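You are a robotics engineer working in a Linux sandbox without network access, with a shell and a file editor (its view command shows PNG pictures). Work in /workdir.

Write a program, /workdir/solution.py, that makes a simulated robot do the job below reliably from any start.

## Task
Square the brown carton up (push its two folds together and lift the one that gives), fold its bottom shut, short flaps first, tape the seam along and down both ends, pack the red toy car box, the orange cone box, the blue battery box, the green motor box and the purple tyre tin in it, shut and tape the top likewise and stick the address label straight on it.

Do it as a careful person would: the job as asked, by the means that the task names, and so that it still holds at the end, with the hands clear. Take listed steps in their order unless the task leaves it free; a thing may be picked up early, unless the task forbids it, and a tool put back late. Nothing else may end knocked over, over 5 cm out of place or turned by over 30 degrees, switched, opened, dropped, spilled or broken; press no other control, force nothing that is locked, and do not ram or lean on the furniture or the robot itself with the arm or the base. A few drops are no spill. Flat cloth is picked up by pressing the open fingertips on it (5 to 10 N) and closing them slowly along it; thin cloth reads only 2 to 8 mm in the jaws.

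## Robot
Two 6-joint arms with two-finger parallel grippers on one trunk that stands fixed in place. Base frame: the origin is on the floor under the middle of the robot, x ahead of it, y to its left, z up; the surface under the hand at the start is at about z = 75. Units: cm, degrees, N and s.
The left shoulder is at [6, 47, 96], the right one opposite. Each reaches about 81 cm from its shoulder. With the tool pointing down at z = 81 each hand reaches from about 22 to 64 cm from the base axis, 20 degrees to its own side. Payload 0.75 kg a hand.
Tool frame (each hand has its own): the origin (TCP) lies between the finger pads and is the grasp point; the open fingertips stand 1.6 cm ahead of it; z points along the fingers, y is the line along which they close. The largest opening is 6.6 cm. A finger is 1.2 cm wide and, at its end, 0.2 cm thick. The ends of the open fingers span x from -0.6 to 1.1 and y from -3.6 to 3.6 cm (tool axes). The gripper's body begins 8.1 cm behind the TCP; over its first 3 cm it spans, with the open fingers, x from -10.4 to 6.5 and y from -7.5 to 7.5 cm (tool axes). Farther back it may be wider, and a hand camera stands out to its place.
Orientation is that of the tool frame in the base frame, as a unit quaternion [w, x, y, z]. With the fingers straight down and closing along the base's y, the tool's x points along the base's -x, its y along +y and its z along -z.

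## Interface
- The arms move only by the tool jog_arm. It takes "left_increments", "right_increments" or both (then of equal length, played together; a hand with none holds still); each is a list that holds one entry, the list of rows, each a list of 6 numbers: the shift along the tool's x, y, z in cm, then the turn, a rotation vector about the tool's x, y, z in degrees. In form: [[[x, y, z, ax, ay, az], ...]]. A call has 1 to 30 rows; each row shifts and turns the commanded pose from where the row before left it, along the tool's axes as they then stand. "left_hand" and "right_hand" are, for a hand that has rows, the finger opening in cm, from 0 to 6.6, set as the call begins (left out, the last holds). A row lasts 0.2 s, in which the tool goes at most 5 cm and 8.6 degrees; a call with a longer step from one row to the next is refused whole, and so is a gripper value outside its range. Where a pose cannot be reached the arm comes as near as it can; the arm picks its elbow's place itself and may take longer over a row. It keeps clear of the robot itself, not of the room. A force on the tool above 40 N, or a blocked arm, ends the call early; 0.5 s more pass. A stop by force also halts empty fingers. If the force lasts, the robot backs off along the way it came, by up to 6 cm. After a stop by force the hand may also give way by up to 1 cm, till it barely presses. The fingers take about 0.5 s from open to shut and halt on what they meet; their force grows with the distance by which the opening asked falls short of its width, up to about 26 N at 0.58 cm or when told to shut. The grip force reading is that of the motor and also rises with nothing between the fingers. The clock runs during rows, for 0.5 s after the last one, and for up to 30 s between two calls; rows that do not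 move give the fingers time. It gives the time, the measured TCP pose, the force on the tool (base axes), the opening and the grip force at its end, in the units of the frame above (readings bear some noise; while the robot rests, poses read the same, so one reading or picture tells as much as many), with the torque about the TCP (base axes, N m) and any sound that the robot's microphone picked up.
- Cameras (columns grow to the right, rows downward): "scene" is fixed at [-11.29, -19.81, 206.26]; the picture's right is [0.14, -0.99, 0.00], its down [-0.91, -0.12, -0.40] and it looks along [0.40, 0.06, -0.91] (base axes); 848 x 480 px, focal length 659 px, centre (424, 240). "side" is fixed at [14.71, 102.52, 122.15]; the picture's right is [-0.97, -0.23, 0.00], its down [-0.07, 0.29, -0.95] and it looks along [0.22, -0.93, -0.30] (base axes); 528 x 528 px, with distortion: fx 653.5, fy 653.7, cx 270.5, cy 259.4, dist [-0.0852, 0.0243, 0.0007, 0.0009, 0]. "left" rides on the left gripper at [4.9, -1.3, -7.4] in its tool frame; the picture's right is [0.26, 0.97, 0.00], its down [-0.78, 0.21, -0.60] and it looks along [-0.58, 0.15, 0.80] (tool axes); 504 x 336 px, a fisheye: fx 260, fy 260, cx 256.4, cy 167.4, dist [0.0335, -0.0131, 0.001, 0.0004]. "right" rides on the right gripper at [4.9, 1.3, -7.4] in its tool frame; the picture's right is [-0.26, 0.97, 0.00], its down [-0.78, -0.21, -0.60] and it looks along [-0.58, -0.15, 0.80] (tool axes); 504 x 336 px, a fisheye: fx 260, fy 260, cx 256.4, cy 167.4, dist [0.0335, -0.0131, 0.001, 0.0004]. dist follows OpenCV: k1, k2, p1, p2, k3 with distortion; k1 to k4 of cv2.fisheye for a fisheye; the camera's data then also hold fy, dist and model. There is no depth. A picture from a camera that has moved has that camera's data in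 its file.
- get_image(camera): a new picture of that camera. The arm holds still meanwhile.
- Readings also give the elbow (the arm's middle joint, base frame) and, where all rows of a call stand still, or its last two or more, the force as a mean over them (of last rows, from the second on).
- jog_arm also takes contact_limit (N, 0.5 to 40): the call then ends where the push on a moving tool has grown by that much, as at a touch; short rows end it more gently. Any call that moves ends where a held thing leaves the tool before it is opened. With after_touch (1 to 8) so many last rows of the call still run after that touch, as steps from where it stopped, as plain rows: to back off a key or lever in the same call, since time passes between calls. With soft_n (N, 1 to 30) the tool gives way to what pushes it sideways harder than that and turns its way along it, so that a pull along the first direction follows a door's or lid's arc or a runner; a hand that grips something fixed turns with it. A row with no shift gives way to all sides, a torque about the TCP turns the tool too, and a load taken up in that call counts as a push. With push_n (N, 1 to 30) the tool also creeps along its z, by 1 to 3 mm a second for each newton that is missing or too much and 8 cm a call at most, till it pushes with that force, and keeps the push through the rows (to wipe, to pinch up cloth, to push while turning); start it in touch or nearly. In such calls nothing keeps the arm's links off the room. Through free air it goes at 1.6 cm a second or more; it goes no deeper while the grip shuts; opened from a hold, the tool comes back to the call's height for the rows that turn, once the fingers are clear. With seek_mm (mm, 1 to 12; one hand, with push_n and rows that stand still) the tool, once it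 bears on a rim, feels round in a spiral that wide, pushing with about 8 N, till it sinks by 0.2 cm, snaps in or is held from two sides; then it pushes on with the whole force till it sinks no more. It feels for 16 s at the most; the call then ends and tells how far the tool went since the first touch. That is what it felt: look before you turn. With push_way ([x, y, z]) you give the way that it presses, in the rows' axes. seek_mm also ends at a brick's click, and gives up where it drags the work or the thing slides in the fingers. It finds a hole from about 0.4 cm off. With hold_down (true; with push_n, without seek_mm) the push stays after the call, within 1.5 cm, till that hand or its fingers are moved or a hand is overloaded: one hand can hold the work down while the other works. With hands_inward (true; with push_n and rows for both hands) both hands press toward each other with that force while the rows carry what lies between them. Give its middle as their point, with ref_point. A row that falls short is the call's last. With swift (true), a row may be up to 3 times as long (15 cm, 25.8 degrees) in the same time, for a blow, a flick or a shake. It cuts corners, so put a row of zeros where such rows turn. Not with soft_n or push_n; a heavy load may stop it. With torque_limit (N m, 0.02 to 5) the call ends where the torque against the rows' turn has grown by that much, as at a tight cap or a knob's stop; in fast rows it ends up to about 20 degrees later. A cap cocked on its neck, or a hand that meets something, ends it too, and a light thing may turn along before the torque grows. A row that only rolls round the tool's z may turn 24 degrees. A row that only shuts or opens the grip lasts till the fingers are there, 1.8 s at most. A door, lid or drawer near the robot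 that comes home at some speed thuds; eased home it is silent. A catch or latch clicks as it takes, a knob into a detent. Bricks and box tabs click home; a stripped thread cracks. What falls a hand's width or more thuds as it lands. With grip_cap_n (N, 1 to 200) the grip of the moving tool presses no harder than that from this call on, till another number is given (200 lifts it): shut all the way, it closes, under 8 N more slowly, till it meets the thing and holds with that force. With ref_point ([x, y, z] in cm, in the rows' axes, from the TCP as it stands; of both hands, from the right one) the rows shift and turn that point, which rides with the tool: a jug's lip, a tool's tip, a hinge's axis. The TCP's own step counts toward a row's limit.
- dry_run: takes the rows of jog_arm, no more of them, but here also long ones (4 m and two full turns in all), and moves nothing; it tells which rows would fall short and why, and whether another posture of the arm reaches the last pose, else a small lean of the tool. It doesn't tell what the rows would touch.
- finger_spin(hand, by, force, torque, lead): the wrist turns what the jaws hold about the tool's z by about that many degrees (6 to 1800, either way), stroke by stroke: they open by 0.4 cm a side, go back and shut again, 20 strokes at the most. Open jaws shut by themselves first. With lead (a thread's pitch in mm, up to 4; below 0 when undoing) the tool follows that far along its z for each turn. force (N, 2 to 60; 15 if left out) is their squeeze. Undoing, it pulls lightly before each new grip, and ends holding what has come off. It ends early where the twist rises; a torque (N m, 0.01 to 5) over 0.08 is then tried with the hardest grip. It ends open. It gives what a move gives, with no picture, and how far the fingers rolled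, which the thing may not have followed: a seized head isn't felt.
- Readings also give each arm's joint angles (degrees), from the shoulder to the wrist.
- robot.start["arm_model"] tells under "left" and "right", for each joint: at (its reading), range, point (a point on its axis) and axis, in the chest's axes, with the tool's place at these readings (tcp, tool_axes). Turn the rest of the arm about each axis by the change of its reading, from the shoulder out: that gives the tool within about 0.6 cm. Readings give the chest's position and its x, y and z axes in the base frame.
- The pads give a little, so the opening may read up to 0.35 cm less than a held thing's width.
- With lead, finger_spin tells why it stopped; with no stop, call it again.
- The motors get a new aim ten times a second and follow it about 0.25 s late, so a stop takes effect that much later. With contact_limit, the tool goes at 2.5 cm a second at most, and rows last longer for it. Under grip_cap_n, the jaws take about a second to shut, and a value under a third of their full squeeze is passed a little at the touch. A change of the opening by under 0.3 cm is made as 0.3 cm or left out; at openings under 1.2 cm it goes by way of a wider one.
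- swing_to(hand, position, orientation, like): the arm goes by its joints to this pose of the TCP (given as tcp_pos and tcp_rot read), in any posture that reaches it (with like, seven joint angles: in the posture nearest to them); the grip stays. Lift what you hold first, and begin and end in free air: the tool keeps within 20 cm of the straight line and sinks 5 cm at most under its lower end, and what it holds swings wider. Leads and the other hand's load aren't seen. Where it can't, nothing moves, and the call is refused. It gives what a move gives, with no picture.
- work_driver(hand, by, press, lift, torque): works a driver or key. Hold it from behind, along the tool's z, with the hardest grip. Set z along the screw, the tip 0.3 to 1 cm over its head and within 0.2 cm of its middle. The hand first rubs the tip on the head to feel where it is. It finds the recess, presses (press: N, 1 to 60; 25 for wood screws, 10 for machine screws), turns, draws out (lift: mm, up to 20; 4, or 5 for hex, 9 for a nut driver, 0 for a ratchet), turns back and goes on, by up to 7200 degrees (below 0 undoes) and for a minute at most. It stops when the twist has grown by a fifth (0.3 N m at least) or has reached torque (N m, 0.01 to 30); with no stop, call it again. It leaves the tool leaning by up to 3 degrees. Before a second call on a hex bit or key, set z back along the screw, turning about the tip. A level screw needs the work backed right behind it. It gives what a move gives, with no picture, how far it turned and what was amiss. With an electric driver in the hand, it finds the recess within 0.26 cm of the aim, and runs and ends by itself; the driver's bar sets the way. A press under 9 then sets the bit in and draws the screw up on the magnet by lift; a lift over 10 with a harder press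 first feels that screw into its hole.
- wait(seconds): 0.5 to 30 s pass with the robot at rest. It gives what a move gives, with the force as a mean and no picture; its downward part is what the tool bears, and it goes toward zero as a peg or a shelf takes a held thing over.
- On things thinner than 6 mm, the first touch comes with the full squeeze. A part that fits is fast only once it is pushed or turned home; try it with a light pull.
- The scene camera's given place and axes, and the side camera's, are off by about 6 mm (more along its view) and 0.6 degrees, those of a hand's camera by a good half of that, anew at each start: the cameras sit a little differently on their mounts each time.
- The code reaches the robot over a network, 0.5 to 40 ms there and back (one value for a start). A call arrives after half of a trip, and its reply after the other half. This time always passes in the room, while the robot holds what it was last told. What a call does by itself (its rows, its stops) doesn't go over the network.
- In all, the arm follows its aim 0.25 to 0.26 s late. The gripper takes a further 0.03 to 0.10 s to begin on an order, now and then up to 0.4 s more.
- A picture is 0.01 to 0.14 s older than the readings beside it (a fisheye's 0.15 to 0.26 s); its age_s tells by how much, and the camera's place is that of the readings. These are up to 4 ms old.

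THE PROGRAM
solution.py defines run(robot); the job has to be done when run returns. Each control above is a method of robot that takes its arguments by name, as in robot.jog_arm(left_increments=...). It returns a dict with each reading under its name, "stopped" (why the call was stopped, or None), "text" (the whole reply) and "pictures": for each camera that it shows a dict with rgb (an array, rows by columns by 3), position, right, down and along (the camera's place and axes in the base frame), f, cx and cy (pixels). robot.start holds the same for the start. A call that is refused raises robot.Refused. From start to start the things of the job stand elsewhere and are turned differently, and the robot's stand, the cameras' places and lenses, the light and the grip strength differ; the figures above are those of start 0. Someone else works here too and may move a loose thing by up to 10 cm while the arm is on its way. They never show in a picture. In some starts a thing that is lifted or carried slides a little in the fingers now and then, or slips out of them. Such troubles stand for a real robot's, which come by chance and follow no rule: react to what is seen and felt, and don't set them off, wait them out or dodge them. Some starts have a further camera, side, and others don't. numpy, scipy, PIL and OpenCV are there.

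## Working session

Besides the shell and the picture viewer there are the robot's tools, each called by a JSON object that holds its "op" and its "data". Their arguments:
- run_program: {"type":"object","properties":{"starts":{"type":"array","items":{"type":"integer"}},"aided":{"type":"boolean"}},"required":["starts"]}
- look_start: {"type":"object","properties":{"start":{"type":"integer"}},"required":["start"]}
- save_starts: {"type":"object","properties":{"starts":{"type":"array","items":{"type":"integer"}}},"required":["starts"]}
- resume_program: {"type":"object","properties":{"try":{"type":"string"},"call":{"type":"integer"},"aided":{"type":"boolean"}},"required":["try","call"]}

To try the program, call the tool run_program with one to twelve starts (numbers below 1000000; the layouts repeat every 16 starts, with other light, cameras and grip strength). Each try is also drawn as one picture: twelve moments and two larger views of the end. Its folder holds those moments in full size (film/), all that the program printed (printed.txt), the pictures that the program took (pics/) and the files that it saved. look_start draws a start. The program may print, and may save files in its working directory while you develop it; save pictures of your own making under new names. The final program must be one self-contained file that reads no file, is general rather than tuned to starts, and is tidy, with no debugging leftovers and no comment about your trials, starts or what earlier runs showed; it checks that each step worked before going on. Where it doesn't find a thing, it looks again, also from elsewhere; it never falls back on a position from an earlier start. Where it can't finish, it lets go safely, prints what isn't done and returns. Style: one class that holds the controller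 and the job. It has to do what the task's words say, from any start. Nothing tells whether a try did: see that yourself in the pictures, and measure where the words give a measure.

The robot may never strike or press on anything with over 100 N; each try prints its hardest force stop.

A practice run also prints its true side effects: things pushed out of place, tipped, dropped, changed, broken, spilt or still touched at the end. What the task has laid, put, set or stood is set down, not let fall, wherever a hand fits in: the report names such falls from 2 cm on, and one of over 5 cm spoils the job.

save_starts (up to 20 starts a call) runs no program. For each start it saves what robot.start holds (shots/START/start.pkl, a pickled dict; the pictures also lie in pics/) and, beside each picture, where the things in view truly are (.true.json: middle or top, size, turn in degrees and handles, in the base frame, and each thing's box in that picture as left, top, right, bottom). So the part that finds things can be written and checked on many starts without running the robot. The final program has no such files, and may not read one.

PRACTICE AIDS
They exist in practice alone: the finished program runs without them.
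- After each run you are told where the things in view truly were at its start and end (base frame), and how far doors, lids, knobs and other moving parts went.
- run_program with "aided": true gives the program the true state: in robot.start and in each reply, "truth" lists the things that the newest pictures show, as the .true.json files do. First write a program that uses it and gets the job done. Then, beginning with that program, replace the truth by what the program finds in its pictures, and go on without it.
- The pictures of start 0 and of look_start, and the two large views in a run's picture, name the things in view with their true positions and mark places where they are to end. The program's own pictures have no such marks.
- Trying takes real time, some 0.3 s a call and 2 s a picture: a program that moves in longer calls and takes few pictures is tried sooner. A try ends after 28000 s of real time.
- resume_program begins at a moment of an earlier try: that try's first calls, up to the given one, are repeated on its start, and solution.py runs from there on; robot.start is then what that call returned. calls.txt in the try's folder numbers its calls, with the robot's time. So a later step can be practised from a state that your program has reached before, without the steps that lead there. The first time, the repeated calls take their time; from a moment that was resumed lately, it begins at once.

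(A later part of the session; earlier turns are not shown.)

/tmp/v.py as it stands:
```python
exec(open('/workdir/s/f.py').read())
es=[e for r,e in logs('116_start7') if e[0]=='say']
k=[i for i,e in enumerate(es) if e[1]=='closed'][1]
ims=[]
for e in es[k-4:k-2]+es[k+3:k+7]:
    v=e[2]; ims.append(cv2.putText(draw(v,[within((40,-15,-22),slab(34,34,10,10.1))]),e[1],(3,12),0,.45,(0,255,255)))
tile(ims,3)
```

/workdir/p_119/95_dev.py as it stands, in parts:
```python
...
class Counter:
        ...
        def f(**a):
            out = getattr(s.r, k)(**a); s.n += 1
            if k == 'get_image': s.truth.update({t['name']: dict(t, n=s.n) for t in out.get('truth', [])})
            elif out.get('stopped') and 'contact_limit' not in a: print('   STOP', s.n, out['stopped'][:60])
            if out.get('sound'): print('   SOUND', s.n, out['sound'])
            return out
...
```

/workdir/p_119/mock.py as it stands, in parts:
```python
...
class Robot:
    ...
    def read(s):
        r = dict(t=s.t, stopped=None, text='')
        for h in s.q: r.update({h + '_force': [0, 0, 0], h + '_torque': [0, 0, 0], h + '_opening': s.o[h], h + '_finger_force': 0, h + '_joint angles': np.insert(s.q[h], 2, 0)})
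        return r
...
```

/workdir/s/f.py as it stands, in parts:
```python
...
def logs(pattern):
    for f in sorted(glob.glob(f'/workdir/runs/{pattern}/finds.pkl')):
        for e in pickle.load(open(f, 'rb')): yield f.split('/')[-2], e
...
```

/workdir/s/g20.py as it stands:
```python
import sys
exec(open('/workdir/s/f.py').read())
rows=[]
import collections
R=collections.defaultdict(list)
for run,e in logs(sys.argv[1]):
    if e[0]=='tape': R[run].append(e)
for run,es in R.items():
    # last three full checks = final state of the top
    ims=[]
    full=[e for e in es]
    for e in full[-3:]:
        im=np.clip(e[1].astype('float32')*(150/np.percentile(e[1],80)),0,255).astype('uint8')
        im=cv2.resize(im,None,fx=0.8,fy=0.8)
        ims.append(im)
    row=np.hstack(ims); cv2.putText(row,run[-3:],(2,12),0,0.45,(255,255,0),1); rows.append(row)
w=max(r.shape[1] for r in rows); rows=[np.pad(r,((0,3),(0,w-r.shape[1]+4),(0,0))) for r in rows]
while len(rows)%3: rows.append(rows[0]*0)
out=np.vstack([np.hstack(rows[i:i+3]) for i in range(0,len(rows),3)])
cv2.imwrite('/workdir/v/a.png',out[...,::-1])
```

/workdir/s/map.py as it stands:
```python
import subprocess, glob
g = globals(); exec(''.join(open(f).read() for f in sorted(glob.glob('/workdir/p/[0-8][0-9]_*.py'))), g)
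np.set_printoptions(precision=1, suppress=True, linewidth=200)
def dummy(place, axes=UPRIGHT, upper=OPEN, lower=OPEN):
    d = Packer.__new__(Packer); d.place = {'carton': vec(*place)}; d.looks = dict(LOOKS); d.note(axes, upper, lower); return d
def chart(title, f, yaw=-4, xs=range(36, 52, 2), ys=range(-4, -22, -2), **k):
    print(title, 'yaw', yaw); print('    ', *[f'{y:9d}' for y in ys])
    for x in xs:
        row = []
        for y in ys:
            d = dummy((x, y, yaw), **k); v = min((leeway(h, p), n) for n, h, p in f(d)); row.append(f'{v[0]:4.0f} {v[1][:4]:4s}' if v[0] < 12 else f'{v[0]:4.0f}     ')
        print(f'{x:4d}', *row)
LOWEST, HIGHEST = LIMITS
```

```bash
cd /workdir; for d in runs/119_*; do echo -n "$(basename $d | sed s/119_start//): "; awk '/== 2 /{t=1} t&&/ near l/{n=$0} t&&/short flaps/{s=$0; getline; a=$0} t&&/far down/{w=$0} t&&/wedged/{getline; b=$0} t&&/left 40/{c=$0} t&&/left 55/{print n, s, a, "|", w, "|", b, c, $0; exit}' $d/log.txt | sed -E 's/#[0-9]+ found carton \[[^]]*\] ([0-9.]+) C\[[^]]*\]/\1/g; s/#[0-9]+//g; s/ (bb|fb|lt|rt|bt|ft|lw|rw)=-?[0-9]+//g; s/t[89][0-9]//g; s/ +/ /g; s/\[ /[/g; s/(flaps|down) l\[[^]]*\]//g; s/(near|left ..) (l\[[^]]*\]) r\[[^]]*\]/\1 \2/g' | cut -c1-220; done; s/l 119_start204 18 75 150
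```

```text
176:  near l[-0. -0.1 0.6] short  r[-0.2 -0.2 -0.4] 0.8 171.0 lb=91 rb=99 | far  r[0. -0.2 -0.1] | 0.4 169.0 lb=106 rb=98 left 40 l[0.2 -0.1 -0.4] left 55 l[0.2 -0. -0.3] 
177:  near l[-0.3 -0.2 1. ] short  r[-0.1 -0.2 -0.6] 0.6 173.0 lb=93 rb=90 | far  r[0.1 -0.3 -0.3] | 0.8 170.0 lb=112 rb=94 left 40 l[0. -0.1 -0.3] left 55 l[0. 0. -0.3] 
178:  near l[0. -0.1 1.2] short  r[0. -0.3 -0.5] 0.9 172.0 lb=92 rb=88 | far  r[0.1 -0.3 -0.4] | 1.1 167.0 lb=115 rb=93 left 40 l[0.1 0.1 -0.2] left 55 l[0.1 0.1 0.5] 
179:  near l[-0.2 -0.3 1.2] short  r[-0. -0.1 -0.7] 0.5 174.0 lb=93 rb=86 | far  r[0.3 -0.3 -0.7] | 1.0 170.0 lb=115 rb=91 left 40 l[0.1 0. -0.1] left 55 l[0.1 0.1 0.8] 
181:  near l[-0.2 -0.2 0.6] short  r[0. -0.1 -0.3] 0.8 171.0 lb=90 rb=93 | far  r[0.2 -0.2 -0.2] | 0.9 167.0 lb=112 rb=96 left 40 l[0.1 -0. -0.6] left 55 l[0.1 0.1 -0.5] 
183:  near l[-0.2 -0.1 0.4] short  r[-0.1 -0.1 -0.6] 0.5 171.0 lb=92 rb=101 | far  r[0. -0.2 -0.3] | 0.9 167.0 lb=112 rb=103 left 40 l[-0.1 -0.1 -0.4] left 55 l[-0.1 -0.2 -0.7] 
186:  near l[-0.2 -0.3 1.3] short  r[-0.1 -0.1 -0.5] 0.9 172.0 lb=93 rb=84 | far  r[0.3 -0.4 -0.3] | 1.2 168.0 lb=114 rb=90 left 40 l[0.1 -0. -0.4] left 55 l[0.2 0. 0.5] 
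187:  near l[-0.1 -0.2 0.5] short  r[-0.1 -0.2 -0.5] 0.8 169.0 lb=92 rb=109 | far  r[0.1 -0.2 -0.2] | 0.5 167.0 lb=107 rb=109 left 40 l[0.1 -0. 0.3] left 55 l[0.2 0.1 -0.4] 
188:  near l[-0.5 -0.7 1.7] short  r[-0.1 -0.1 -0.6] 0.8 172.0 lb=92 rb=72 | far  r[0.6 -0.6 -0.1] | 1.6 164.0 lb=115 rb=81 left 40 l[0.2 0.3 -0.2] left 55 l[0.3 0.3 0.8] 
190:  near l[-0.4 -0.3 0.9] short  r[-0. -0.3 -0.7] 0.3 174.0 lb=95 rb=92 | far  r[-0. -0.3 -0.7] | 0.8 171.0 lb=115 rb=98 left 40 l[0.2 -0. -0.6] left 55 l[0.2 0. -0.6] 
191:  near l[-0.2 -0.3 1.1] short  r[-0.2 -0.1 -0.3] 0.7 173.0 lb=90 rb=90 | far  r[-0.1 -0.2 -0.4] | 0.9 170.0 lb=112 rb=95 left 40 l[-0.2 -0.2 -0.4] left 55 l[-0.2 -0.2 0. ] 
204:  near l[-0.8 -0.7 1.7] short  r[0.1 -0.2 -0.1] 0.8 172.0 lb=87 rb=62 | far  r[0.5 -0.4 -0.1] | 0.8 170.0 lb=107 rb=34 left 40 l[0.2 0.3 0.8] left 55 l[-0.1 0. 2.3] 
 #95 found carton [44. -12.1 -6.8] 0.0 C[45.5,-4.8,87.6] 175.0 fb=-4
 #95 square [43.8 -12.1 -5.2 81.3] 1715.7241 0.9706746 l[0.1 0.3 0.4] 
== 2 standing it up #95 t=195
 #97 confirm 0.3 2.4678802 r[0.1 -0.2 0.5] 
 #98 pinned 
 #99 near l[-0.8 -0.7 1.7] 
 #100 short flaps l[-0.7 -0.5 1.6] 
 #101 found carton [44.5 -11.8 -8.3] 0.8 C[46.0,-4.1,87.6] 172.0 fb=-2 lb=87 rb=62
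 #102 far down l[-0.7 -0.4 1.6] r[0.5 -0.4 -0.1] 
 #103 wedge l[-1.1 -0.6 1.5] r[1.1 -0.7 1.] 
 #104 wedged r[0.4 -0.2 0.8] 
 #105 found carton [43.7 -12. -10.6] 0.8 C[45.4,-4.5,87.6] 170.0 fb=-2 lb=107 rb=34
 #108 left 40 l[0.2 0.3 0.8] r[0.1 -0.1 0.7] 
 #109 closed wedge l[0.2 0.2 0.9] r[0 0 0.7] 
 #110 out l[0.2 0.1 0.9] 
 #111 left 55 
While folding its bottom shut: the left flap is jammed
 AT RuntimeError fold_shut:1183 crease:1117 require:18
 #125 found carton [43.5 -15.1 -6.1] 3.1 C[44.5,-7.8,87.6] 175.0 bb=1 bt=11 lb=79 rb=33
 #125 square [43.3 -15.1 -5.1 87.6] 1683.6531 0.9497811 l[0.5 0.1 0.4] r[0 -0.6 -0.3] 
 #127 confirm 0.23 1.6535645 r[0.1 0.3 0.8] 
 #128 pinned l[0.1 0.1 0.4] r[0.1 -0.4 -0.4] 
 #129 near l[0 -0.3 0.4] r[-0.2 -0.1 -0.5] 
 #130 short flaps l[0 -0.3 0.4] r[-0.2 -0.2 -0.6] 
 #131 found carton [42.9 -15.2 -8.] 0.5 C[44.1,-7.5,87.6] 173.0 lb=93 rb=92
 #132 far down l[0 -0.2 0.4] r[0 -0.3 -0.6] 
 #133 wedge 
 #134 wedged 
 #135 found carton [42.1 -15.7 -11.] 0.9 C[43.6,-8.3,87.6] 169.0 t91 bt=13 lb=113 rb=95
 #138 left 40 l[0.3 0.4 -0.8] 
 #139 closed wedge l[0.2 0.3 -0.8] 
 #140 out l[0.2 0.3 -0.8] r[-0.3 0.1 -0.6] 
 #141 left 55 r[-0.3 0.1 -0.6] 
 #142 left 85 l[0.2 0.3 -0.7] r[-0.3 0 -0.6] C[43.6,-8.2,87.6] 169.0 t91 bt=12 fb=84 rb=89 
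 #151 found carton [41.7 -15.6 -9.] 0.3 C[43.1,-8.2,87.6] 172.0 t91 bt=12 fb=39 ft=1 rb=83
 #151 square [41.6 -15.7 -8.2 87.2] 1732.4845 0.9520674 
 #154 confirm 0.14 1.0665894 
 #156 right 85 r[0 -0.2 -0.7] 
 #163 found carton [41.7 -15.2 -8.9] 0.5 C[42.9,-7.9,87.6] 172.0 t91 bb=41 bt=12 fb=31 rb=88
 #163 square [41.7 -15.2 -8.3 88.4] 1648.5815 0.9712984 r[-0.2 -0.4 0.1] 
== 3 folding its bottom shut #163 t=351
 #166 confirm 0.13 0.9079895 r[0.4 0.3 0.2] 
 #167 closed l[-0.1 0. -0.6] r[-0.4 -0.1 -0.5] C[42.9,-7.8,87.6] 172.0 bt=11 fb=88 
 #170 held l[-0.4 0.1 -1.] 
 #174 found tape gun [57.5 -44.4 -10.] 0.0 
 #180 lifted 2.18 l[-0.4 0.1 -1.] r[0 -0.1 -0.5] 
 #183 found carton [41.7 -15.7 -8.3] 0.5 C[42.8,-8.4,87.6] 172.0 t91 fb=89
 #188 pressed [0.1 -0.5 26.] [6.6 3.6 2.7] 0.0 2.17 l[-0.4 0.1 -1.] r[0.3 0.3 0.4] C[42.7,-8.9,87.6] 172.0 t91 roller[4.9 -0.4 1.8] lean [17.5 -0.8] s
 #190 rolled [-6.9 -4.6 -8.] -0.36 2.17 l[-0.4 0.1 -1.] r[0.6 -0.4 -1.4] 
 #192 tape 0.8 0.84 l[-0.4 0.2 -1.1] r[-0.5 0.2 -0.4] 
 #196 pressed [2.1 -2.6 19.9] [10.2 3.7 7.1] 0.29 2.17 l[-0.1 0.1 -0.8] r[0.4 0.7 0.3] C[42.9,-7.9,87.6] 172.0 t91 roller[7.4 -0.3 1.8] lean [2.9 -0.4
 #199 rolled [6. 5. 0.4] 0.4 2.17 l[-0.1 0.1 -0.8] 
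 #204 rolled [19.6 3.7 1.] -0.35 2.18 l[-0.4 0 -1.1] r[0.1 -0.4 -0.5] 
 #205 rolled [4.5 -1.3 -1.2] -0.26 2.23 l[-0.5 -0.1 -1.1] 
 #206 rolled [-10.5 -4.8 -10.2] -1.04 2.28 l[-0.5 -0.1 -1.1] r[0.5 -0.3 -0.1] 
 #214 pressed [2.6 -2.5 27.9] [-2.4 6.6 -4.1] -0.24 2.2 l[-0.6 -0.2 -1.] r[3.1 -0.5 1.3] C[41.6,-10.4,87.6] 163.0 t91 roller[-8.8 0 2.1] lean [82. -0.
 #216 rolled [-2.1 2.5 6.3] -0.93 2.32 l[-0.6 -0.2 -1.] r[5.2 0.1 2.6] 
 #220 pressed [0.4 -1.9 25.4] [-8.5 6.9 -5.2] 1.01 2.26 l[-0.7 -0.1 -1.] r[-0.6 0.2 -0.] C[41.5,-11.0,87.6] 165.0 t91 roller[-14.8 -4.3 -1.2] lean [63
```

```bash
cd /workdir; s/r 119_start187 'left (40|55|85)|While|AT |wedged' 14 200; grep -A3 "While folding" runs/119_start187/log.txt | cut -c1-200; echo; s/r 119_start188 'left (40|55|85)|While|AT |wedged' 14 200; echo; s/l 119_start204 75 100 200
```

```text
 #97 wedged l[-0.1 -0.1 -0.3] r[ 0.5 -0.3  0.9]  
 #101 left 40 l[0.5 0.2 1.8] r[ 0.4 -0.6  0.9]  
While folding its bottom shut: the left flap is jammed
   AT RuntimeError fold_shut:1177 crease:1117 require:18
 #126 wedged l[-0.  -0.  -0.4] r[-0.1 -0.1 -0.2]  
 #130 left 40 l[ 0.1 -0.   0.3] r[-0.2 -0.2 -0.2]  
 #133 left 55 l[ 0.2  0.1 -0.4] r[-0.1 -0.  -0.2]  
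 #134 left 85 l[ 0.   0.  -0.3] r[-0.1 -0.1 -0.1] C[38.2, -4.9, 87.6] 167.0 
 #702 wedged l[-0.   0.  -0.1] r[-0.1 -0.1 -0.3]  
 #706 left 40 l[-0.1 -0.3  1.1] r[-0.2 -0.2 -0.5]  
 #709 left 55 l[-0.3 -0.  -0.7] r[-0.1 -0.  -0.2]  
 #710 left 85 l[-0.2 -0.1  0. ] r[-0.1 -0.  -0.2] C[39.0, -4.9, 80.4] -15.0 t91 
While folding its bottom shut: the left flap is jammed
   AT RuntimeError fold_shut:1177 crease:1117 require:18
 #117 found carton [ 37.5 -12.1  -9.8] 1.1 C[38.7, -5.2, 87.6] 171.0 t90 bt=7
 #117 square [ 37.5 -12.2  -8.2  87. ] 1729.8491 0.9713146 l[ 0.  -0.1  0.2] r[ 0.1 -0.5  0.2]  

 #105 wedged l[ 0.  -0.2 -0.1] r[ 0.2 -0.2  0.2]  
 #109 left 40 l[ 0.2  0.3 -0.2] r[ 0.1 -0.3  0.2]  
 #112 left 55 l[0.3 0.3 0.8] r[-0.2  0.1 -0. ]  
 #113 left 85 l[ 0.1 -0.2  3.4] r[-0.2  0.1 -0. ] C[44.1, -6.0, 87.6] 164.0 t91 
While folding its bottom shut: the left flap is jammed
   AT RuntimeError fold_shut:1184 crease:1117 require:18
 #139 wedged l[ 0.  -0.2 -0.1] r[ 0.5 -0.2  0.9]  
 #143 left 40 l[ 0.5  0.5 -1. ] r[ 0.4 -0.3  0.8]  
 #146 left 55 l[ 0.1  0.5 -1.1] r[-0.1 -0.1  0.2]  
 #147 left 85 l[ 0.2  0.5 -0.8] r[-0.1 -0.2  0.1] C[42.9, -4.5, 87.9] 163.0 t91 
 #609 wedged l[ 0.1 -0.2 -0.3] r[ 0.2 -0.3 -0. ]  
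 #613 left 40 l[0.3 0.3 0. ] r[ 0.1 -0.3 -0.1]  
 #616 left 55 l[ 0.1 -0.1  0.1] r[-0.1  0.  -0. ]  
 #617 left 85 l[-0.2  0.  -0.7] r[-0.2 -0.  -0. ] C[44.2, -5.5, 80.2] -17.0 

 #220 pressed [0.4 -1.9 25.4] [-8.5 6.9 -5.2] 1.01 2.26 l[-0.7 -0.1 -1.] r[-0.6 0.2 -0.] C[41.5,-11.0,87.6] 165.0 t91 roller[-14.8 -4.3 -1.2] lean [63.9 -12.6] swing 28.9 off[-1.6 -3.1 -3.3]
 #222 rolled [-8.7 3.7 1.2] 1.15 2.28 l[-0.7 -0.1 -1.] r[-0.5 0.2 0.1] 
 #231 laid r[-0.1 -0.3 -0.4] 
 #239 guises [39.4 -17.2 -18. 1175.4] [39.4 -17.1 -18. 1074.8] r[-0.4 0.2 0.] 
 #239 found carton [39.4 -17.2 -18.] 0.0 C[41.7,-10.3,87.6] 163.0 t91 bb=89 bt=12
 #239 square [39.4 -17.3 -17.4 88.6] 1177.7218 0.9593221 r[-0.4 0.2 0.] 
 #240 tape 0.73 0.77 r[-0.4 0.2 0.] 
 #244 tape 0.41 0.46 
 #247 tape -0.01 0.0 
While taping its bottom: the left hand cannot reach [41. -16. 97.]
 AT RuntimeError seal:1499 tape:1447 travel:657 route:640 require:18
 #263 fallen [58.4 -44.9 -14.2 0.5 -0.6] [58.1 -45. -14.5 -0.3 0.4] G[54.2,-45.4,77.9] -14.0 t0 h[[44.7,-44.9,77.9]] 
 #270 found carton [39.4 -17.2 -18.] 0.1 C[41.7,-10.3,87.6] 163.0 t91 bb=89 bt=12
 #270 square [39.4 -17.2 -17.2 88.3] 1208.5339 0.95421094 
 #271 tape 0.73 0.78 
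 #275 tape 0.42 0.46 l[0 0.5 0.4] 
 #278 tape -0.01 0.0 l[0 0.6 0.3] r[-0.4 0.2 -0.] 
While taping its bottom: the left hand cannot reach [41. -16. 98.]
 AT RuntimeError seal:1499 tape:1448 hold_down:1378 move:596 go:562 plan:540 require:18
While taping its bottom: unsupported operand type(s) for -: 'NoneType' and 'float'
 AT TypeError recover:1741 withdraw:1729 grip:599 move:596 go:562 plan:538 joints:534
While taping its bottom: unsupported operand type(s) for -: 'NoneType' and 'float'
 AT TypeError recover:1741 withdraw:1729 grip:599 move:596 go:562 plan:538 joints:534
FAIL taping its bottom 281
```

```bash
cd /workdir; grep -n -E "== 3" runs/119_start190/log.txt; awk '/== 3 /{t=1} t' runs/119_start190/log.txt | sed -E 's/ (bb|fb|lb|rb|lt|rt|bt|ft)=90//g; s/ [lr]w=(8[7-9]|9[0-2])//g; s/  +/ /g; s/\[ /[/g' | cut -c1-230 | head -50
```

```text
47:== 3 folding its bottom shut #157 t=326
== 3 folding its bottom shut #157 t=326
 #160 confirm 0.02 0.11758423 l[0.1 -0. 0.2] r[0.1 0.1 0.5] 
 #161 closed l[0. 0.2 -0.2] r[0. 0. -0.4] C[41.1, -4.3, 87.6] 170.0 t90 bt=-2 fb=88 
 #164 held l[-0. 0.2 -0.5] r[-0. 0.1 -0.4] 
 #168 found tape gun [49.1 -43. -13.2] 0.1 
 #174 lifted 1.94 l[-0.2 0.2 -0.5] r[0.2 -0. -0.4] 
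 #177 found carton [39.9 -11.9 -10. ] 0.3 C[41.1, -4.3, 87.6] 170.0 t90 fb=88
 #182 pressed [3.3 -3.7 27.4] [4.7 3.6 3.8] 0.03 1.94 l[-0.2 0.2 -0.5] r[0.1 0.2 0.6] C[41.1, -4.3, 87.6] 170.0 t90 fb=88 roller[4.3 -2.2 2. ] lean [17.6 -4.3] swing 32.1 off[-1.5 -0.6 -2.5]
 #184 rolled [-5.2 -3.3 -3.7] -0.48 1.94 l[-0.2 0.2 -0.5] r[0.8 -0.2 -0. ] 
 #186 tape -0.01 0.0 l[-0.2 0.2 -0.5] r[-0.9 0.3 -1.1] 
 #189 pressed [1.4 -1.7 27.4] [2.2 2.5 1.4] 0.01 1.94 l[-0.2 0.3 -0.6] r[0.1 0.1 0.6] C[41.1, -4.4, 87.6] 170.0 t90 fb=88 roller[4.5 -3.7 2. ] lean [17.6 -4.3] swing 31.9 off[-1.5 -0.6 -2.5]
 #191 rolled [-5.6 -3.3 -4. ] -0.49 1.94 l[-0.2 0.3 -0.4] r[0.9 -0.4 -0.2] 
 #193 tape -0.01 0.0 l[-0.2 0.3 -0.4] r[-0.9 0.1 -0.7] 
 #196 pressed [1.3 -0.7 27.9] [0.8 0.9 0.9] -0.01 1.94 l[-0.3 0.2 -0.4] r[0.3 0.3 0.6] C[41.1, -4.4, 87.6] 170.0 t90 fb=88 roller[4.6 -1.5 2. ] lean [17.5 -5.7] swing 30.4 off[-1.9 -0.7 -3. ]
 #198 rolled [-5.5 -4. -5.4] -0.47 1.94 l[-0.3 0.2 -0.4] r[1.1 -0.4 -0.5] 
 #200 tape -0.01 0.0 l[-0.3 0.2 -0.4] r[-0.6 0.3 -0.8] 
 #204 pressed [0.5 -0.4 21.4] [2.2 0.4 -0.4] 0.26 1.94 l[-0.2 0. -0.6] r[0.3 0.1 -2.2] C[45.6, 2.5, 87.6] 168.0 t90 fb=86 roller[6.6 -2.9 -0.6] lean [1.3 -5.8] swing 30.4 off[-1.9 -0.7 -2.9]
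While taping its bottom: an arm was stopped on its way (None)
 AT RuntimeError seal:1499 tape:1460 tape_seam:1412 roll:1390 move:596 require:18
 #215 laid l[0.1 0.3 0. ] r[-0. -0.1 -0.2] 
 #226 fallen [49.4 -43.8 -14.7 -0.1 -0.3] [49.4 -43.8 -14.7 -0.2 -2.7] G[44.9, -43.8, 77.9] -14.0 t0 h[[35.4, -43.3, 77.9]] l[0.1 0.1 -0. ] r[0. -0.1 0.2] 
 #233 guises [44. -3.1 -12.8 1392.6] [44. -3. -12.9 1520.3] l[0.3 -0.2 0.3] r[-0.2 -0.1 -0.1] 
 #233 found carton [44. -3.1 -12.8] 0.0 C[45.7, 4.2, 87.6] 168.0 t90 bb=53 fb=50 ft=2 rb=89
 #233 square [44.1 -3.1 -11.9 87.8] 1525.2358 0.9534237 l[0.3 -0.2 0.3] r[-0.2 -0.1 -0.1] 
 #236 confirm 0.03 0.08453369 l[-0.2 -0.2 0.2] r[0. 0.1 0.2] 
 #237 closed l[0.1 0. -0.1] r[-0. -0.2 -0.4] C[45.7, 4.3, 87.6] 168.0 t90 bt=-1 fb=88 
 #240 held l[0.2 0.1 -0.5] r[0.1 0.1 0.2] 
 #244 found tape gun [49.4 -43.7 -15.1] 0.1 
 #250 lifted 2.19 l[0.1 0.1 -0.5] r[0. -0.2 -0.3] 
 #253 found carton [44. -3.1 -12.3] 0.1 C[45.7, 4.3, 87.6] 168.0 t90 fb=88
 #258 pressed [-0.2 -0.5 29.2] [9.4 7.5 2.4] 0.19 2.16 l[0.1 0.1 -0.4] r[0.2 0.2 1. ] C[45.7, 4.3, 87.6] 168.0 t90 roller[4.7 -0.7 2. ] lean [17.3 -0.8] swing 35.1 off[-1. -0.5 -1. ]
 #260 rolled [-6. -5.8 -6.6] -0.31 2.16 l[0.1 0.1 -0.4] r[0.9 -0.4 -1.3] 
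 #262 tape 0.76 0.8 l[0.1 0.1 -0.4] r[-0.5 0.5 -0.6] 
 #266 pressed [-0.8 -0.6 21.7] [12.7 8.5 7. ] 0.22 2.16 l[0.2 0.2 -0.4] r[0.1 0.5 0.8] C[45.7, 4.3, 87.6] 168.0 t90 ft=2 roller[6.2 -0.6 1.9] lean [0. -0.5] swing 34.7 off[-1.1 -0.8 -1. ]
 #269 rolled [7.2 7.9 -0.4] 0.29 2.16 l[0.2 0.2 -0.4] r[-0.2 0.2 -0.4] 
 #274 rolled [18.9 8. 1.1] -0.5 2.19 l[0.1 0.2 -0.6] r[0.3 -0.5 -1.1] 
 #275 rolled [12.6 3.3 0.7] -0.55 2.24 l[0. 0.1 -0.6] r[0.8 -0.6 -0.4] 
 #276 rolled [-8.5 -9.3 -10.6] -1.04 2.27 l[0.1 0.1 -0.5] r[1.3 -0.9 -0.3] 
 STOP 277 stopped in row 10 (right hand): the force on the tool passed
While taping its bottom: an arm was stopped on its way (stopped in row 10 (right hand): the force on the tool passed its limit at 40 N (the readings are from after the stop); the commanded pose is now the measured one)
 AT RuntimeError seal:1499 tape:1462 tape_far_wall:1424 move:596 require:18
 #286 laid l[-0.1 0.4 0. ] r[-0.1 -0. -0.1] 
 #297 fallen [49.5 -43.6 -14.3 -0.2 -0.5] [49.7 -43.6 -14.2 0.7 -1.8] G[45.1, -43.7, 77.9] -14.0 t0 h[[35.6, -43.2, 77.9]] l[-0. 0.1 0.1] r[-0. -0.2 0.5] 
 #304 guises [43.7 -3. -13.1 1352.5] [43.8 -3.1 -13. 1242.2] l[0.5 -0.3 -0.1] r[0. 0.1 -0.4] 
 #304 found carton [43.7 -3. -12.8] 0.0 C[45.4, 4.3, 87.6] 168.0 t90 ft=2
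 #304 square [43.8 -3.1 -12.1 87.8] 1356.5784 0.9795673 l[0.5 -0.3 -0.1] r[0. 0.1 -0.4] 
 #305 tape 0.47 0.72 l[0.5 -0.3 -0.1] r[0. 0.1 -0.4] 
 #310 tape 0.32 0.38 l[-0.1 0.2 -0. ] r[-0. 0.1 0.5] 
 #314 tape -0.03 -0.01 l[-0.1 0.3 -0.1] r[0. -0.1 -0.1] 
 STOP 315 stopped in row 15 (left hand): the force on the tool passed 
```

```bash
cd /workdir; f(){ sed -E 's/ (bb|fb|lb|rb|lt|rt|bt|ft)=90//g; s/ [lr]w=(8[7-9]|9[0-2])//g; s/  +/ /g; s/\[ /[/g; s/ t90//; s/ r\[[^]]*\] C/ C/; s/ lean .*swing/ sw/' | cut -c1-190; }; awk '/ right 85/{t=1} t' runs/119_start179/log.txt | grep -v -E "rolled|guises|square" | f | head -42; echo; awk '/== 11 /{t=1} t' runs/119_start186/log.txt | grep -v -E "rolled|guises|square" | f | head -24; grep " tape [-0-9]" runs/119_start186/log.txt | awk '{printf "%s/%s ", $3, $4}'
```

```text
 #125 right 85 l[-0.3 0.2 0.2] r[-0. -0.2 -0.5] 
 #132 found carton [39.7 -12. -11.4] 0.2 C[40.8, -4.7, 87.6] 168.0 bb=40 bt=1 fb=33 ft=1 rb=87
== 3 folding its bottom shut #132 t=281
 #135 confirm 0.08 0.27209473 l[0. -0.2 0.2] r[-0. 0.2 0.4] 
 #136 closed l[-0.1 0.2 -0.1] C[40.9, -4.3, 87.6] 168.0 fb=88 
 #139 held l[0. 0.3 -0.3] r[-0.1 0. -0.3] 
 #143 found tape gun [49.9 -41.1 12.7] 0.1 
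 #149 lifted 2.23 l[0. 0.3 -0.4] r[0.2 -0.1 -0.2] 
 #152 found carton [39.7 -11.7 -11.6] 0.3 C[40.8, -4.3, 87.6] 168.0 fb=88
 #157 pressed [-0.6 1.5 27.5] [3. 3.1 2. ] -0.04 2.2 l[-0.1 0.2 -0.4] C[40.8, -4.3, 87.6] 168.0 roller[4.1 0.1 2. ] sw 35.9 off[-0.4 -1. -0.8]
 #161 tape 0.77 0.78 l[-0.1 0.3 -0.4] r[-0.4 0.4 -0.6] 
 #165 pressed [4.1 -3. 22.1] [8. 2.8 4.5] 0.15 2.2 l[-0. 0.2 -0.4] C[40.8, -4.4, 87.6] 168.0 ft=2 roller[6.4 -0.5 1.9] sw 35.7 off[-0.7 -0.9 -0.8]
 #183 pressed [0.2 -0.3 26.1] [-9.9 4.8 -7.1] 1.05 2.2 l[-0.4 0.2 -0.4] C[40.8, -4.4, 87.6] 168.0 roller[-13.2 -0.1 -0.7] sw 38.9 off[-0.3 0. 0.1]
 #189 pressed [-0.5 0.6 26.5] [-2.7 7.6 -2.6] -0.14 2.2 l[-0.4 0.2 -0.4] C[40.8, -4.4, 87.6] 168.0 roller[-8.2 -0.5 2.1] sw 38.6 off[-0.5 0.1 0.1]
 #200 laid l[0. 0.2 0.4] r[-0.1 0.1 -0.2] 
 #208 found carton [39.7 -11.9 -11.5] 0.0 C[40.8, -4.5, 87.6] 168.0 bb=89 ft=2
 #209 tape 0.77 0.82 l[-0. -0.1 0.2] r[0.1 0. -0. ] 
 #214 tape -0.03 -0.01 l[0.1 0.2 -0.2] r[-0.2 0.1 0.2] 
 #218 tape 0.91 0.94 l[0.1 0.3 -0.2] r[0.1 -0.1 -0.1] 
 #224 found tape gun [50.6 -41.1 11.9] 0.7 
 #230 lifted 2.23 l[-0.2 0.2 -0.5] r[0.1 -0. -0.2] 
 #233 found carton [39.8 -11.8 -11.4] 0.1 C[40.8, -4.4, 87.6] 168.0 bb=89
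 #247 laid l[0. 0.2 0.3] r[-0.1 -0. -0.1] 
 #255 found carton [39.7 -11.9 -11.6] 0.1 C[40.8, -4.4, 87.6] 168.0 bb=89 ft=2
 #256 tape 0.77 0.82 l[0.1 -0.1 0.1] r[-0.1 0.2 -0.1] 
 #261 tape -0.02 -0.01 l[0. 0.3 -0.3] r[0.1 -0.1 0.3] 
 #265 tape 0.9 0.95 l[0. 0.4 -0.3] r[-0.1 -0.2 -0. ] 
 #271 found tape gun [50.6 -41.1 11.8] 0.7 
 #277 lifted 2.23 l[-0.1 0.1 -0.4] r[-0. -0.1 -0.1] 
 #280 found carton [39.8 -11.8 -11.3] 0.1 C[40.8, -4.4, 87.6] 168.0 bb=89
 #294 laid l[-0.1 0.2 0.2] r[-0.2 0.1 -0.2] 
 #302 found carton [39.8 -11.9 -11.6] 0.1 C[40.8, -4.4, 87.6] 168.0 bb=89 ft=2
 #303 tape 0.77 0.82 l[0.2 -0. 0.2] r[-0. -0. 0.1] 
 #308 tape -0.03 -0.01 l[0. 0.2 -0.2] r[0.1 -0.1 0.4] 
 #312 tape 0.92 0.96 l[0. 0.3 -0.2] r[0. 0.1 0. ] 
 #318 found tape gun [50.4 -41. 11.7] 0.5 
 #324 lifted 2.23 l[-0.2 -0. -0.4] r[-0.2 -0.3 -0.3] 
 #327 found carton [39.8 -11.8 -11.3] 0.1 C[40.8, -4.4, 87.6] 169.0 bb=88
 #341 laid l[0.1 0. 0.3] r[-0.3 0.1 -0.3] 
 #349 found carton [39.8 -11.9 -11.7] 0.1 C[40.8, -4.4, 87.6] 169.0 bb=88 ft=2
 #350 tape 0.77 0.82 l[0.2 0.3 -0.1] r[0. 0.1 0.1] 
 #355 tape -0.01 -0.0 l[-0. 0.1 -0. ] r[0.2 -0.1 0.1] 

== 11 folding its top shut #769 t=1446
 #772 confirm 0.1 0.91293335 l[0.2 -0.1 0.4] r[-0.1 0. 0.1] 
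 #773 closed l[-0. -0. 0.1] C[41.4, -4.2, 80.2] -12.0 ft=88 
 #776 held l[-0.2 0.1 -0.2] r[0. 0.1 0. ] 
 #780 found tape gun [55.3 -50.3 -7.5] 0.0 
 #786 lifted 2.2 l[-0.2 0.1 -0.2] r[0.4 0.1 -0. ] 
 #789 found carton [40. -11.7 -11.6] 0.2 C[41.4, -4.2, 80.2] -12.0 ft=88
 #794 pressed [-0.1 0.3 29.4] [-1. 0.5 1.1] -0.13 2.17 l[-0.2 0.1 -0.2] C[41.4, -4.2, 80.2] -12.0 roller[5.4 0.7 2.2] sw 36.7 off[-0.4 -0.2 0.3]
 #798 tape 0.77 0.78 l[-0.2 0.1 -0.2] r[-0.3 0.1 -0.5] 
 #802 pressed [-0.3 -0.2 21.7] [-2.1 -2.2 2. ] 0.34 2.17 l[-0.1 0.2 -0.3] C[41.4, -4.2, 80.2] -12.0 roller[6.3 0.2 2.2] sw 34.5 off[-0.8 -0.6 -0.3]
 #820 pressed [0.2 0.6 27.8] [-9.4 2.1 -7.9] 1.24 2.2 l[-0.5 0. -0.3] C[41.4, -4.2, 80.2] -12.0 roller[-12.9 1.4 -0.9] sw 40.9 off[0.1 0.4 1.5]
 #826 pressed [-0.5 -0.2 27.2] [-9.1 6.8 -2.7] -0.11 2.2 l[-0.5 0. -0.3] C[41.4, -4.2, 80.2] -12.0 roller[-11.7 1.6 2.1] sw 40.4 off[-0.1 0.6 1.5]
 #837 laid l[-0.1 0.2 -0.1] r[-0.2 0.1 -0.1] 
 #845 found carton [40. -11.8 -11.5] 0.0 C[41.4, -4.2, 80.2] -12.0
 #846 tape 0.64 0.77 l[0. 0.2 0. ] r[-0.1 0.1 0. ] 
 #850 tape -0.01 0.78 l[0. -0. -0.1] r[0.1 0.1 0.3] 
 #853 tape -0.01 0.0 l[-0. -0. -0.2] r[0.1 0. 0.1] 
 #859 found tape gun [55.9 -50.5 -7.5] 0.9 
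 #865 lifted 2.2 l[0.1 0.3 -0.2] r[0.1 0.1 -0.2] 
 #868 found carton [40. -11.7 -11.4] 0.1 C[41.4, -4.2, 80.2] -12.0 bt=89
 #882 pressed [0.3 -0.6 27.4] [-9.4 3.4 -8.3] 1.06 2.2 l[0.1 0.3 -0.3] C[41.4, -4.2, 80.2] -12.0 bt=89 roller[-12.8 1.3 -0.7] sw 39.3 off[-0.2 0.3 0.9]
 #888 pressed [0.3 0.7 26.1] [-8.9 5.4 -4.3] 0.09 2.2 l[0.1 0.3 -0.3] C[41.4, -4.2, 80.2] -12.0 bt=89 roller[-11.9 1.4 1.9] sw 39.0 off[-0.4 0.3 0.8]
 #899 laid l[-0. 0. -0.] r[-0.3 0.1 -0.2] 
 #907 found carton [40. -11.8 -11.5] 0.1 C[41.4, -4.2, 80.2] -12.0 bt=89
0.39/0.42 -0.01/0.79 0.69/0.73 -0.0/0.0 0.37/0.38 0.0/0.79 0.74/0.77 0.78/0.87 0.38/0.4 0.28/0.78 0.72/0.75 0.85/0.91 0.77/0.78 0.64/0.77 -0.01/0.78 -0.01/0.0 0.66/0.79 -0.02/0.77 -0.0/0.25 0.66/0.78 -0.0/0.79 0.69/0.71 0.67/0.79 -0.02/0.79 0.7/0.72 0.67/0.79 -0.01/0.78 0.69/0.72 0.67/0.79 -0.01/0.8 0.71/0.72 0.69/0.8 -0.01/0.78 0.7/0.72 0.66/0.8 -0.01/0.79 0.7/0.74 0.66/0.8 -0.01/0.77 0.71/0.74 0.66/0.8 -0.01/0.75 0.71/0.72 0.67/0.81 -0.01/0.78 0.71/0.76 0.69/0.81 -0.0/0.81 0.71/0.73 0.67/0.81 -0.01/0.78 0.7/0.74 0.7/0.81 -0.01/0.75 0.69/0.74 0.67/0.81 -0.0/0.78 0.67/0.72 0.68/0.82 0.78/0.8 0.7/0.75 
```

```bash
cd /workdir; python s/g20.py '119_*'
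```

```text
(no output)
```

View /workdir/v/a.png

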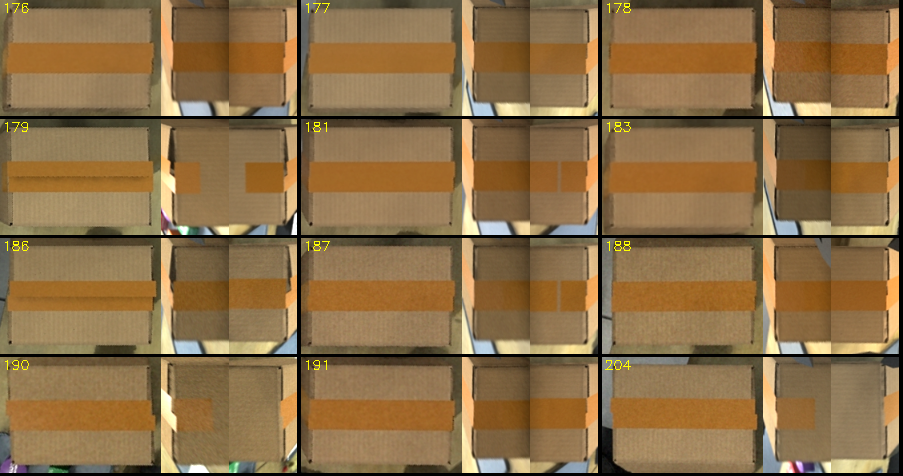

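```bash
cd /workdir; grep -oE "#[0-9]+ found carton.* (bb)=[0-9]+" runs/119_start179/log.txt | awk '{printf "%s:%s ", $1, $NF}'; echo; awk '/== 11 /{t=1} t' runs/119_start186/log.txt | grep -oE "#[0-9]+ found carton.* (bt)=[0-9]+" | awk '{printf "%s:%s ", $1, $NF}'; echo; for r in 179 186 176 181; do echo "--$r"; awk -v r=$r '(r==186&&/== 11 /)||(r!=186&&/== 3 /){t=1} t&&/ lifted /{k++} t&&k<=4&&/rolled/&&$0!~/xx/{print}' runs/119_start$r/log.txt | sed -E 's/  +/ /g; s/\[ /[/g; s/ l\[[^]]*\]//' | awk '{n=substr($1,2); a[NR]=$0; c[NR]=n} END{for(i=1;i<=NR-2;i++) if(c[i+1]==c[i]+1&&c[i+2]==c[i]+2) print a[i],a[i+1],a[i+2]}' | sed 's/rolled //g' | head -4; done; cat > s/g22.py <<'E'
import sys,collections
exec(open('/workdir/s/f.py').read())
rows=[]
for pat in sys.argv[1:]:
    es=[e for run,e in logs(pat) if e[0]=='tape' and e[1].shape[1]<100 and e[1].shape[1]>80]
    ims=[np.clip(e[1].astype('float32')*(150/np.percentile(e[1],80)),0,255).astype('uint8') for e in es[-32::2]]
    rows.append(np.hstack(ims))
w=max(r.shape[1] for r in rows); cv2.imwrite('/workdir/v/a.png',np.vstack([np.pad(r,((0,3),(0,w-r.shape[1]),(0,0))) for r in rows])[...,::-1])
E
python s/g22.py 119_start179 119_start186
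```

```text
#132:bb=40 #152:bb=90 #208:bb=89 #233:bb=89 #255:bb=89 #280:bb=89 #302:bb=89 #327:bb=88 #349:bb=88 #382:bb=88 #407:bb=88 #429:bb=88 #454:bb=88 #476:bb=88 #501:bb=88 #523:bb=87 #548:bb=87 #570:bb=87 #603:bb=87 #628:bb=87 #650:bb=87 #675:bb=87 #697:bb=86 #722:bb=86 #744:bb=86 #769:bb=86 #791:bb=86 #824:bb=86 #849:bb=86 #871:bb=86 #896:bb=86 #918:bb=86 #943:bb=85 #965:bb=85 #990:bb=85 #1012:bb=85 
#789:bt=90 #845:bt=90 #868:bt=89 #907:bt=89 #930:bt=89 #969:bt=88 #992:bt=88 #1014:bt=88 #1048:bt=88 #1071:bt=88 #1093:bt=87 #1116:bt=87 #1138:bt=87 #1161:bt=87 #1183:bt=87 #1206:bt=86 #1228:bt=86 #1262:bt=86 #1285:bt=86 #1307:bt=86 #1330:bt=86 #1352:bt=86 #1375:bt=86 #1397:bt=85 #1420:bt=85 #1442:bt=85 #1476:bt=85 #1499:bt=85 #1521:bt=85 #1535:bt=85 #1541:bt=85 #1554:bt=85 #1566:bt=84 
--179
 #173 [16.7 3.8 -0.5] -0.46 2.23 r[0.2 -0.3 -0.6]   #174 [4.9 0. -0.2] -0.48 2.38 r[0.1 -0.1 -0.1]   #175 [-8.9 -4.8 -9.5] -0.81 2.41 r[0.4 -0.4 -0.4] 
 #237 [14.2 3.8 -2.4] -0.44 2.27 r[0. -0.1 -0.5]   #238 [3.8 0.2 -0.2] -0.43 2.38 r[-0. 0. -0.]   #239 [-9.1 -5.1 -9.8] -0.76 2.45 r[0.1 -0.1 0. ] 
 #284 [15.9 3.2 0.3] -0.38 2.27 r[0. -0.1 -0.4]   #285 [2.3 -0.8 -2.8] -0.53 2.38 r[0.1 -0.1 -0.2]   #286 [-8.6 -4. -9.1] -0.69 2.45 r[0.2 -0.1 -0.1] 
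 #331 [16.3 4.3 1.6] -0.36 2.27 r[-0. -0.2 -0.5]   #332 [4.2 0.5 0.7] -0.41 2.3 r[-0. -0.1 -0.1]   #333 [-8.9 -6.2 -10.4] -0.74 2.41 r[0.3 -0.1 -0.1] 
--186
 #810 [15. 2.8 -3.1] -0.55 2.24 r[0.4 -0.4 -0.4]   #811 [4.2 -0.3 -0.6] -0.52 2.34 r[0.4 -0.2 -0.1]   #812 [5.3 1. -8.7] -0.9 2.42 r[0.5 -0.4 -0.6] 
 #872 [14.3 3. -2.6] -0.49 2.24 r[0.1 -0.3 -0.6]   #873 [2.3 -1.4 -1.7] -0.62 2.31 r[0.2 -0.3 -0.2]   #874 [6.3 1.1 -8.5] -0.93 2.38 r[0.4 -0.5 -0.7] 
 #934 [14.5 2.5 -3.4] -0.45 2.24 r[-0. -0.2 -0.4]   #935 [4.6 -0.8 -0.2] -0.65 2.31 r[0.1 -0. 0.1]   #936 [5.8 0.7 -8.6] -1.03 2.38 r[0.5 -0.4 -0.6] 
 #996 [14.2 3.1 -3.5] -0.39 2.2 r[0. -0.3 -0.7]   #997 [4.8 0.9 -1.4] -0.54 2.27 r[0.4 -0.4 -0.1]   #998 [4.9 0.5 -8.1] -0.9 2.34 r[0.7 -0.6 -0.6] 
--176
 #177 [18.7 3.3 1.2] -0.69 2.2 r[0.6 -0.4 -0.4]   #178 [6.7 -1.4 -0.6] -0.75 2.3 r[0.7 -0.5 0. ]   #179 [-7.3 -4.5 -9.7] -1.15 2.38 r[0.9 -0.6 -0.4] 
 #596 [16.1 0.5 -2.8] -0.64 2.2 r[0.3 -0.4 -0.3]   #597 [3.1 -2. -1.9] -0.82 2.27 r[0.4 -0.4 -0.1]   #598 [4.8 -1.1 -8.1] -1.29 2.34 r[0.8 -0.5 -0.5] 
--181
 #172 [17.3 3.7 -0.1] -0.55 2.27 r[0.4 -0.5 -0.5]   #173 [5.2 -1.5 -0.6] -0.64 2.34 r[0.5 -0.5 0.2]   #174 [-8.2 -4.9 -9.4] -0.91 2.42 r[0.6 -0.5 -0.2] 
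 #619 [15.5 2.7 -2.3] -0.62 2.27 r[0.4 -0.5 -0.5]   #620 [5.6 -0.3 -0.6] -0.62 2.34 r[0.4 -0.4 -0.1]   #621 [5.1 -0.1 -8.3] -0.95 2.45 r[0.5 -0.5 -0.7] 
```

View /workdir/v/a.png

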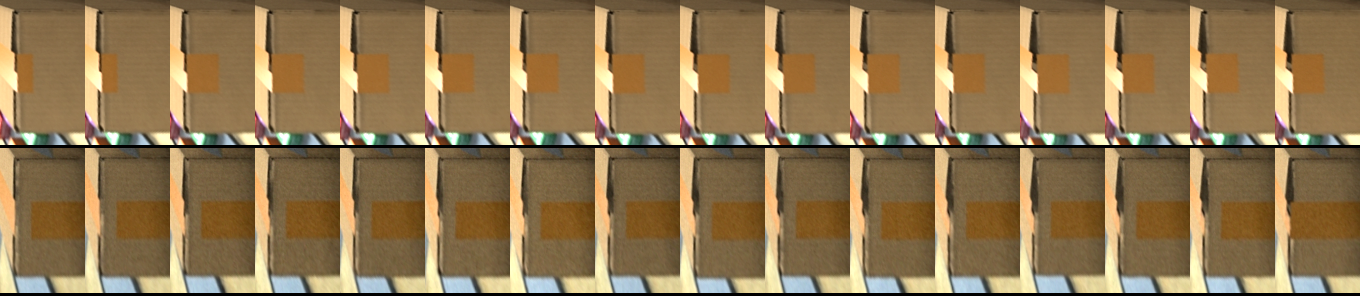

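```bash
cd /workdir; s/l 119_start187 16 32 170; grep -B12 "#706 left 40" runs/119_start187/log.txt | sed -E 's/ (bb|fb|lb|rb)=90//g; s/  +/ /g' | cut -c1-150; grep -h -A1 "== 10" runs/119_*/log.txt | grep -c found; for d in runs/119_*; do awk '/== 10 /{t=1} t&&/found carton/{x=x" | "$0} t&&/short flaps/{print x; exit}' $d/log.txt | sed -E 's/#[0-9]+ found carton \[[^]]*\] ([0-9.]+) C\[[^]]*\]/\1/g; s/ (bb|fb|lb|rb|lw|rw)=-?[0-9]+//g; s/t[89][0-9]//g; s/  +/ /g'; done; grep -h "down green" runs/119_*/log.txt | cut -c1-90
```

```text
 #87 found carton [38.8 -12.1 -6.5] 0.0 C[39.6,-5.0,87.6] 174.0 fb=-2
 #87 square [38.5 -12. -5.1 82.1] 1635.3787 0.9745155 
== 2 standing it up #87 t=179
 #90 confirm 0.16 1.2533264 r[0.1 0.1 0.4] 
 #91 pinned r[0.4 -0.4 0.2] 
 #92 near l[-1.1 -0.8 2.3] r[0.4 -0.4 0.2] 
 #93 short flaps l[-0.9 -0.7 2.2] 
 #94 found carton [39.6 -11.4 -9.3] 1.3 C[40.6,-4.4,87.6] 170.0 fb=-1 lb=88 rb=64
 #95 far down l[-0.9 -0.7 2.3] r[0.4 -0.4 0.] 
 #96 wedge l[-1.3 -0.8 2.2] r[1.2 -0.7 1.1] 
 #97 wedged r[0.5 -0.3 0.9] 
 #98 found carton [38.4 -11.4 -11.1] 1.2 C[39.8,-4.4,87.6] 168.0 fb=-1 lb=108 rb=64
 #101 left 40 l[0.5 0.2 1.8] r[0.4 -0.6 0.9] 
 #102 closed wedge l[0.5 0.1 1.7] r[0 -0.2 0.8] 
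While folding its bottom shut: the left flap is jammed
 AT RuntimeError fold_shut:1177 crease:1117 require:18
 #117 found carton [37.5 -12.1 -9.8] 1.1 C[38.7,-5.2,87.6] 171.0 bt=7
 #685 guises [ 38.1 -12.4 -4.2 1077.1] [ 38.1 -12.4 -4.2 1077.1] l[-0.1 0. -0.2] r[-0. 0.1 0. ] 
 #685 found carton [ 38.1 -12.4 -3.9] 0.0 C[38.2, -5.3, 80.2] -6.0 t89 bb=89 ft=-1
 #685 square [ 38.2 -12.3 -4.8 91.6] 1078.8671 0.96595955 l[-0.1 0. -0.2] r[-0. 0.1 0. ] 
 #695 found carton [ 38.1 -12.6 -2.6] 0.3 C[38.2, -5.3, 80.2] -6.0 t89 bb=89 bt=-7 ft=-8
 #695 square [ 38.2 -12.7 -3. 90.8] 1121.0996 0.9737764 l[-0.1 -0. -0.2] r[-0. 0. -0.1] 
 #697 confirm 0.46 5.032646 l[-0.1 -0. 0.4] r[ 0.3 -0. 0.6] 
 #698 short flaps l[-0.2 -0.4 1. ] r[ 0.3 -0.2 -0.1] 
 #699 found carton [ 38. -11.7 -2.2] 0.9 C[38.4, -5.0, 80.2] -8.0 t89 bb=89 bt=-7 ft=-8 lt=109 lw=87 rt=93 rw=87
 #700 far down l[-0.1 -0.3 1. ] r[ 0.1 -0.2 -0.3] 
 #701 wedge l[-0.1 -0.3 1. ] r[ 0. -0.1 -0.2] 
 #702 wedged l[-0. 0. -0.1] r[-0.1 -0.1 -0.3] 
 #703 found carton [ 37.9 -12. -8.1] 0.3 C[38.7, -5.7, 80.3] -12.0 t89 bb=89 bt=-7 lt=110 lw=87 rt=111 rw=87
 #706 left 40 l[-0.1 -0.3 1.1] r[-0.2 -0.2 -0.5] 
9
 | 0.1 0.0 ft=-2 | 0.0 -5.0 ft=-1
 | 0.0 1.0 ft=-1 | 0.0 -5.0 ft=-1 | 0.3 -5.0 bt=-6 ft=-3
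 | 0.0 0.0 ft=-2 | 0.0 -5.0 ft=-1 | 0.3 -5.0 bt=-5 ft=-6
 | 0.1 -1.0 ft=-1 | 0.0 -5.0 ft=-1 | 0.2 -6.0 bt=-5 ft=-6
 | 0.0 -1.0 ft=-2 | 0.0 -6.0 ft=-1
 | 0.3 -1.0 ft=-1 | 0.0 -4.0 ft=-1 | 0.1 -4.0 bt=-3 ft=-6
 | 0.1 -1.0 bt=2 ft=-1 | 0.0 -6.0 ft=-1 | 0.3 -6.0 bt=-7 ft=-8
 | 0.0 1.0 ft=-2 | 0.0 -4.0 ft=-1 | 0.1 -4.0 bt=-5 ft=-4
 | 0.1 0.0 ft=-2 | 0.0 -4.0 ft=-1
 #459 down green box 3.42 2.25 l[ 0.4  0.3 -0.1] r[ 0.6 -0.2  1. ]  
 #447 down green box 3.42 -0.22 l[ 0.1 -0.3  0.8] r[-0.   0.2 -0. ]  
 #541 down green box 3.42 0.36 l[ 0.1  0.3 -0.3] r[0.1 0.2 1. ]  
 #583 down green box 3.42 2.41 l[ 0.   0.4 -0.3] r[ 0.3 -0.2  0.8]  
 #465 down green box 3.43 -1.2 l[-0.  -0.2  0.6] r[ 0.1 -0.1  0. ]  
 #494 down green box 3.43 2.39 l[-0.   0.1 -0.1] r[ 0.2 -0.2  0.8]  
 #443 down green box 3.46 -1.2 l[ 0.  -0.1  0.5] r[ 0.2  0.1 -0.1]  
 #472 down green box 3.46 2.32 l[-0.   0.2 -0.1] r[ 0.5 -0.3  0.7]  
 #456 down green box 3.42 -1.2 l[-0.1 -0.1  0.2] r[-0.1 -0.2  0.1]  
 #486 down green box 3.42 2.15 l[-0.2  0.  -0.3] r[ 0.5 -0.2  0.9]  
 #590 down green box 3.46 -1.2 l[ 0.1 -0.1  0.6] r[-0.   0.  -0.2]  
 #619 down green box 3.46 2.5 l[ 0.1  0.2 -0.1] r[ 0.5 -0.1  0.9]  
 #579 down green box 3.42 -0.18 l[ 0.  -0.2  0.8] r[ 0.1  0.  -0.2]  
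 #608 down green box 3.42 2.42 l[-0.   0.2 -0.1] r[ 0.4 -0.2  0.8]  
 #483 down green box 3.43 -1.2 l[ 0.1 -0.1  0.4] r[ 0.   0.2 -0.1]  
 #512 down green box 3.46 2.43 l[-0.2  0.2 -0.1] r[ 0.3 -0.   0.8]  
 #410 down green box 3.44 -1.2 l[ 0.1 -0.2  0.6] r[-0.1 -0.1 -0.2]  
 #440 down green box 3.42 2.41 l[ 0.1  0.1 -0. ] r[ 0.5 -0.2  0.8]  
```

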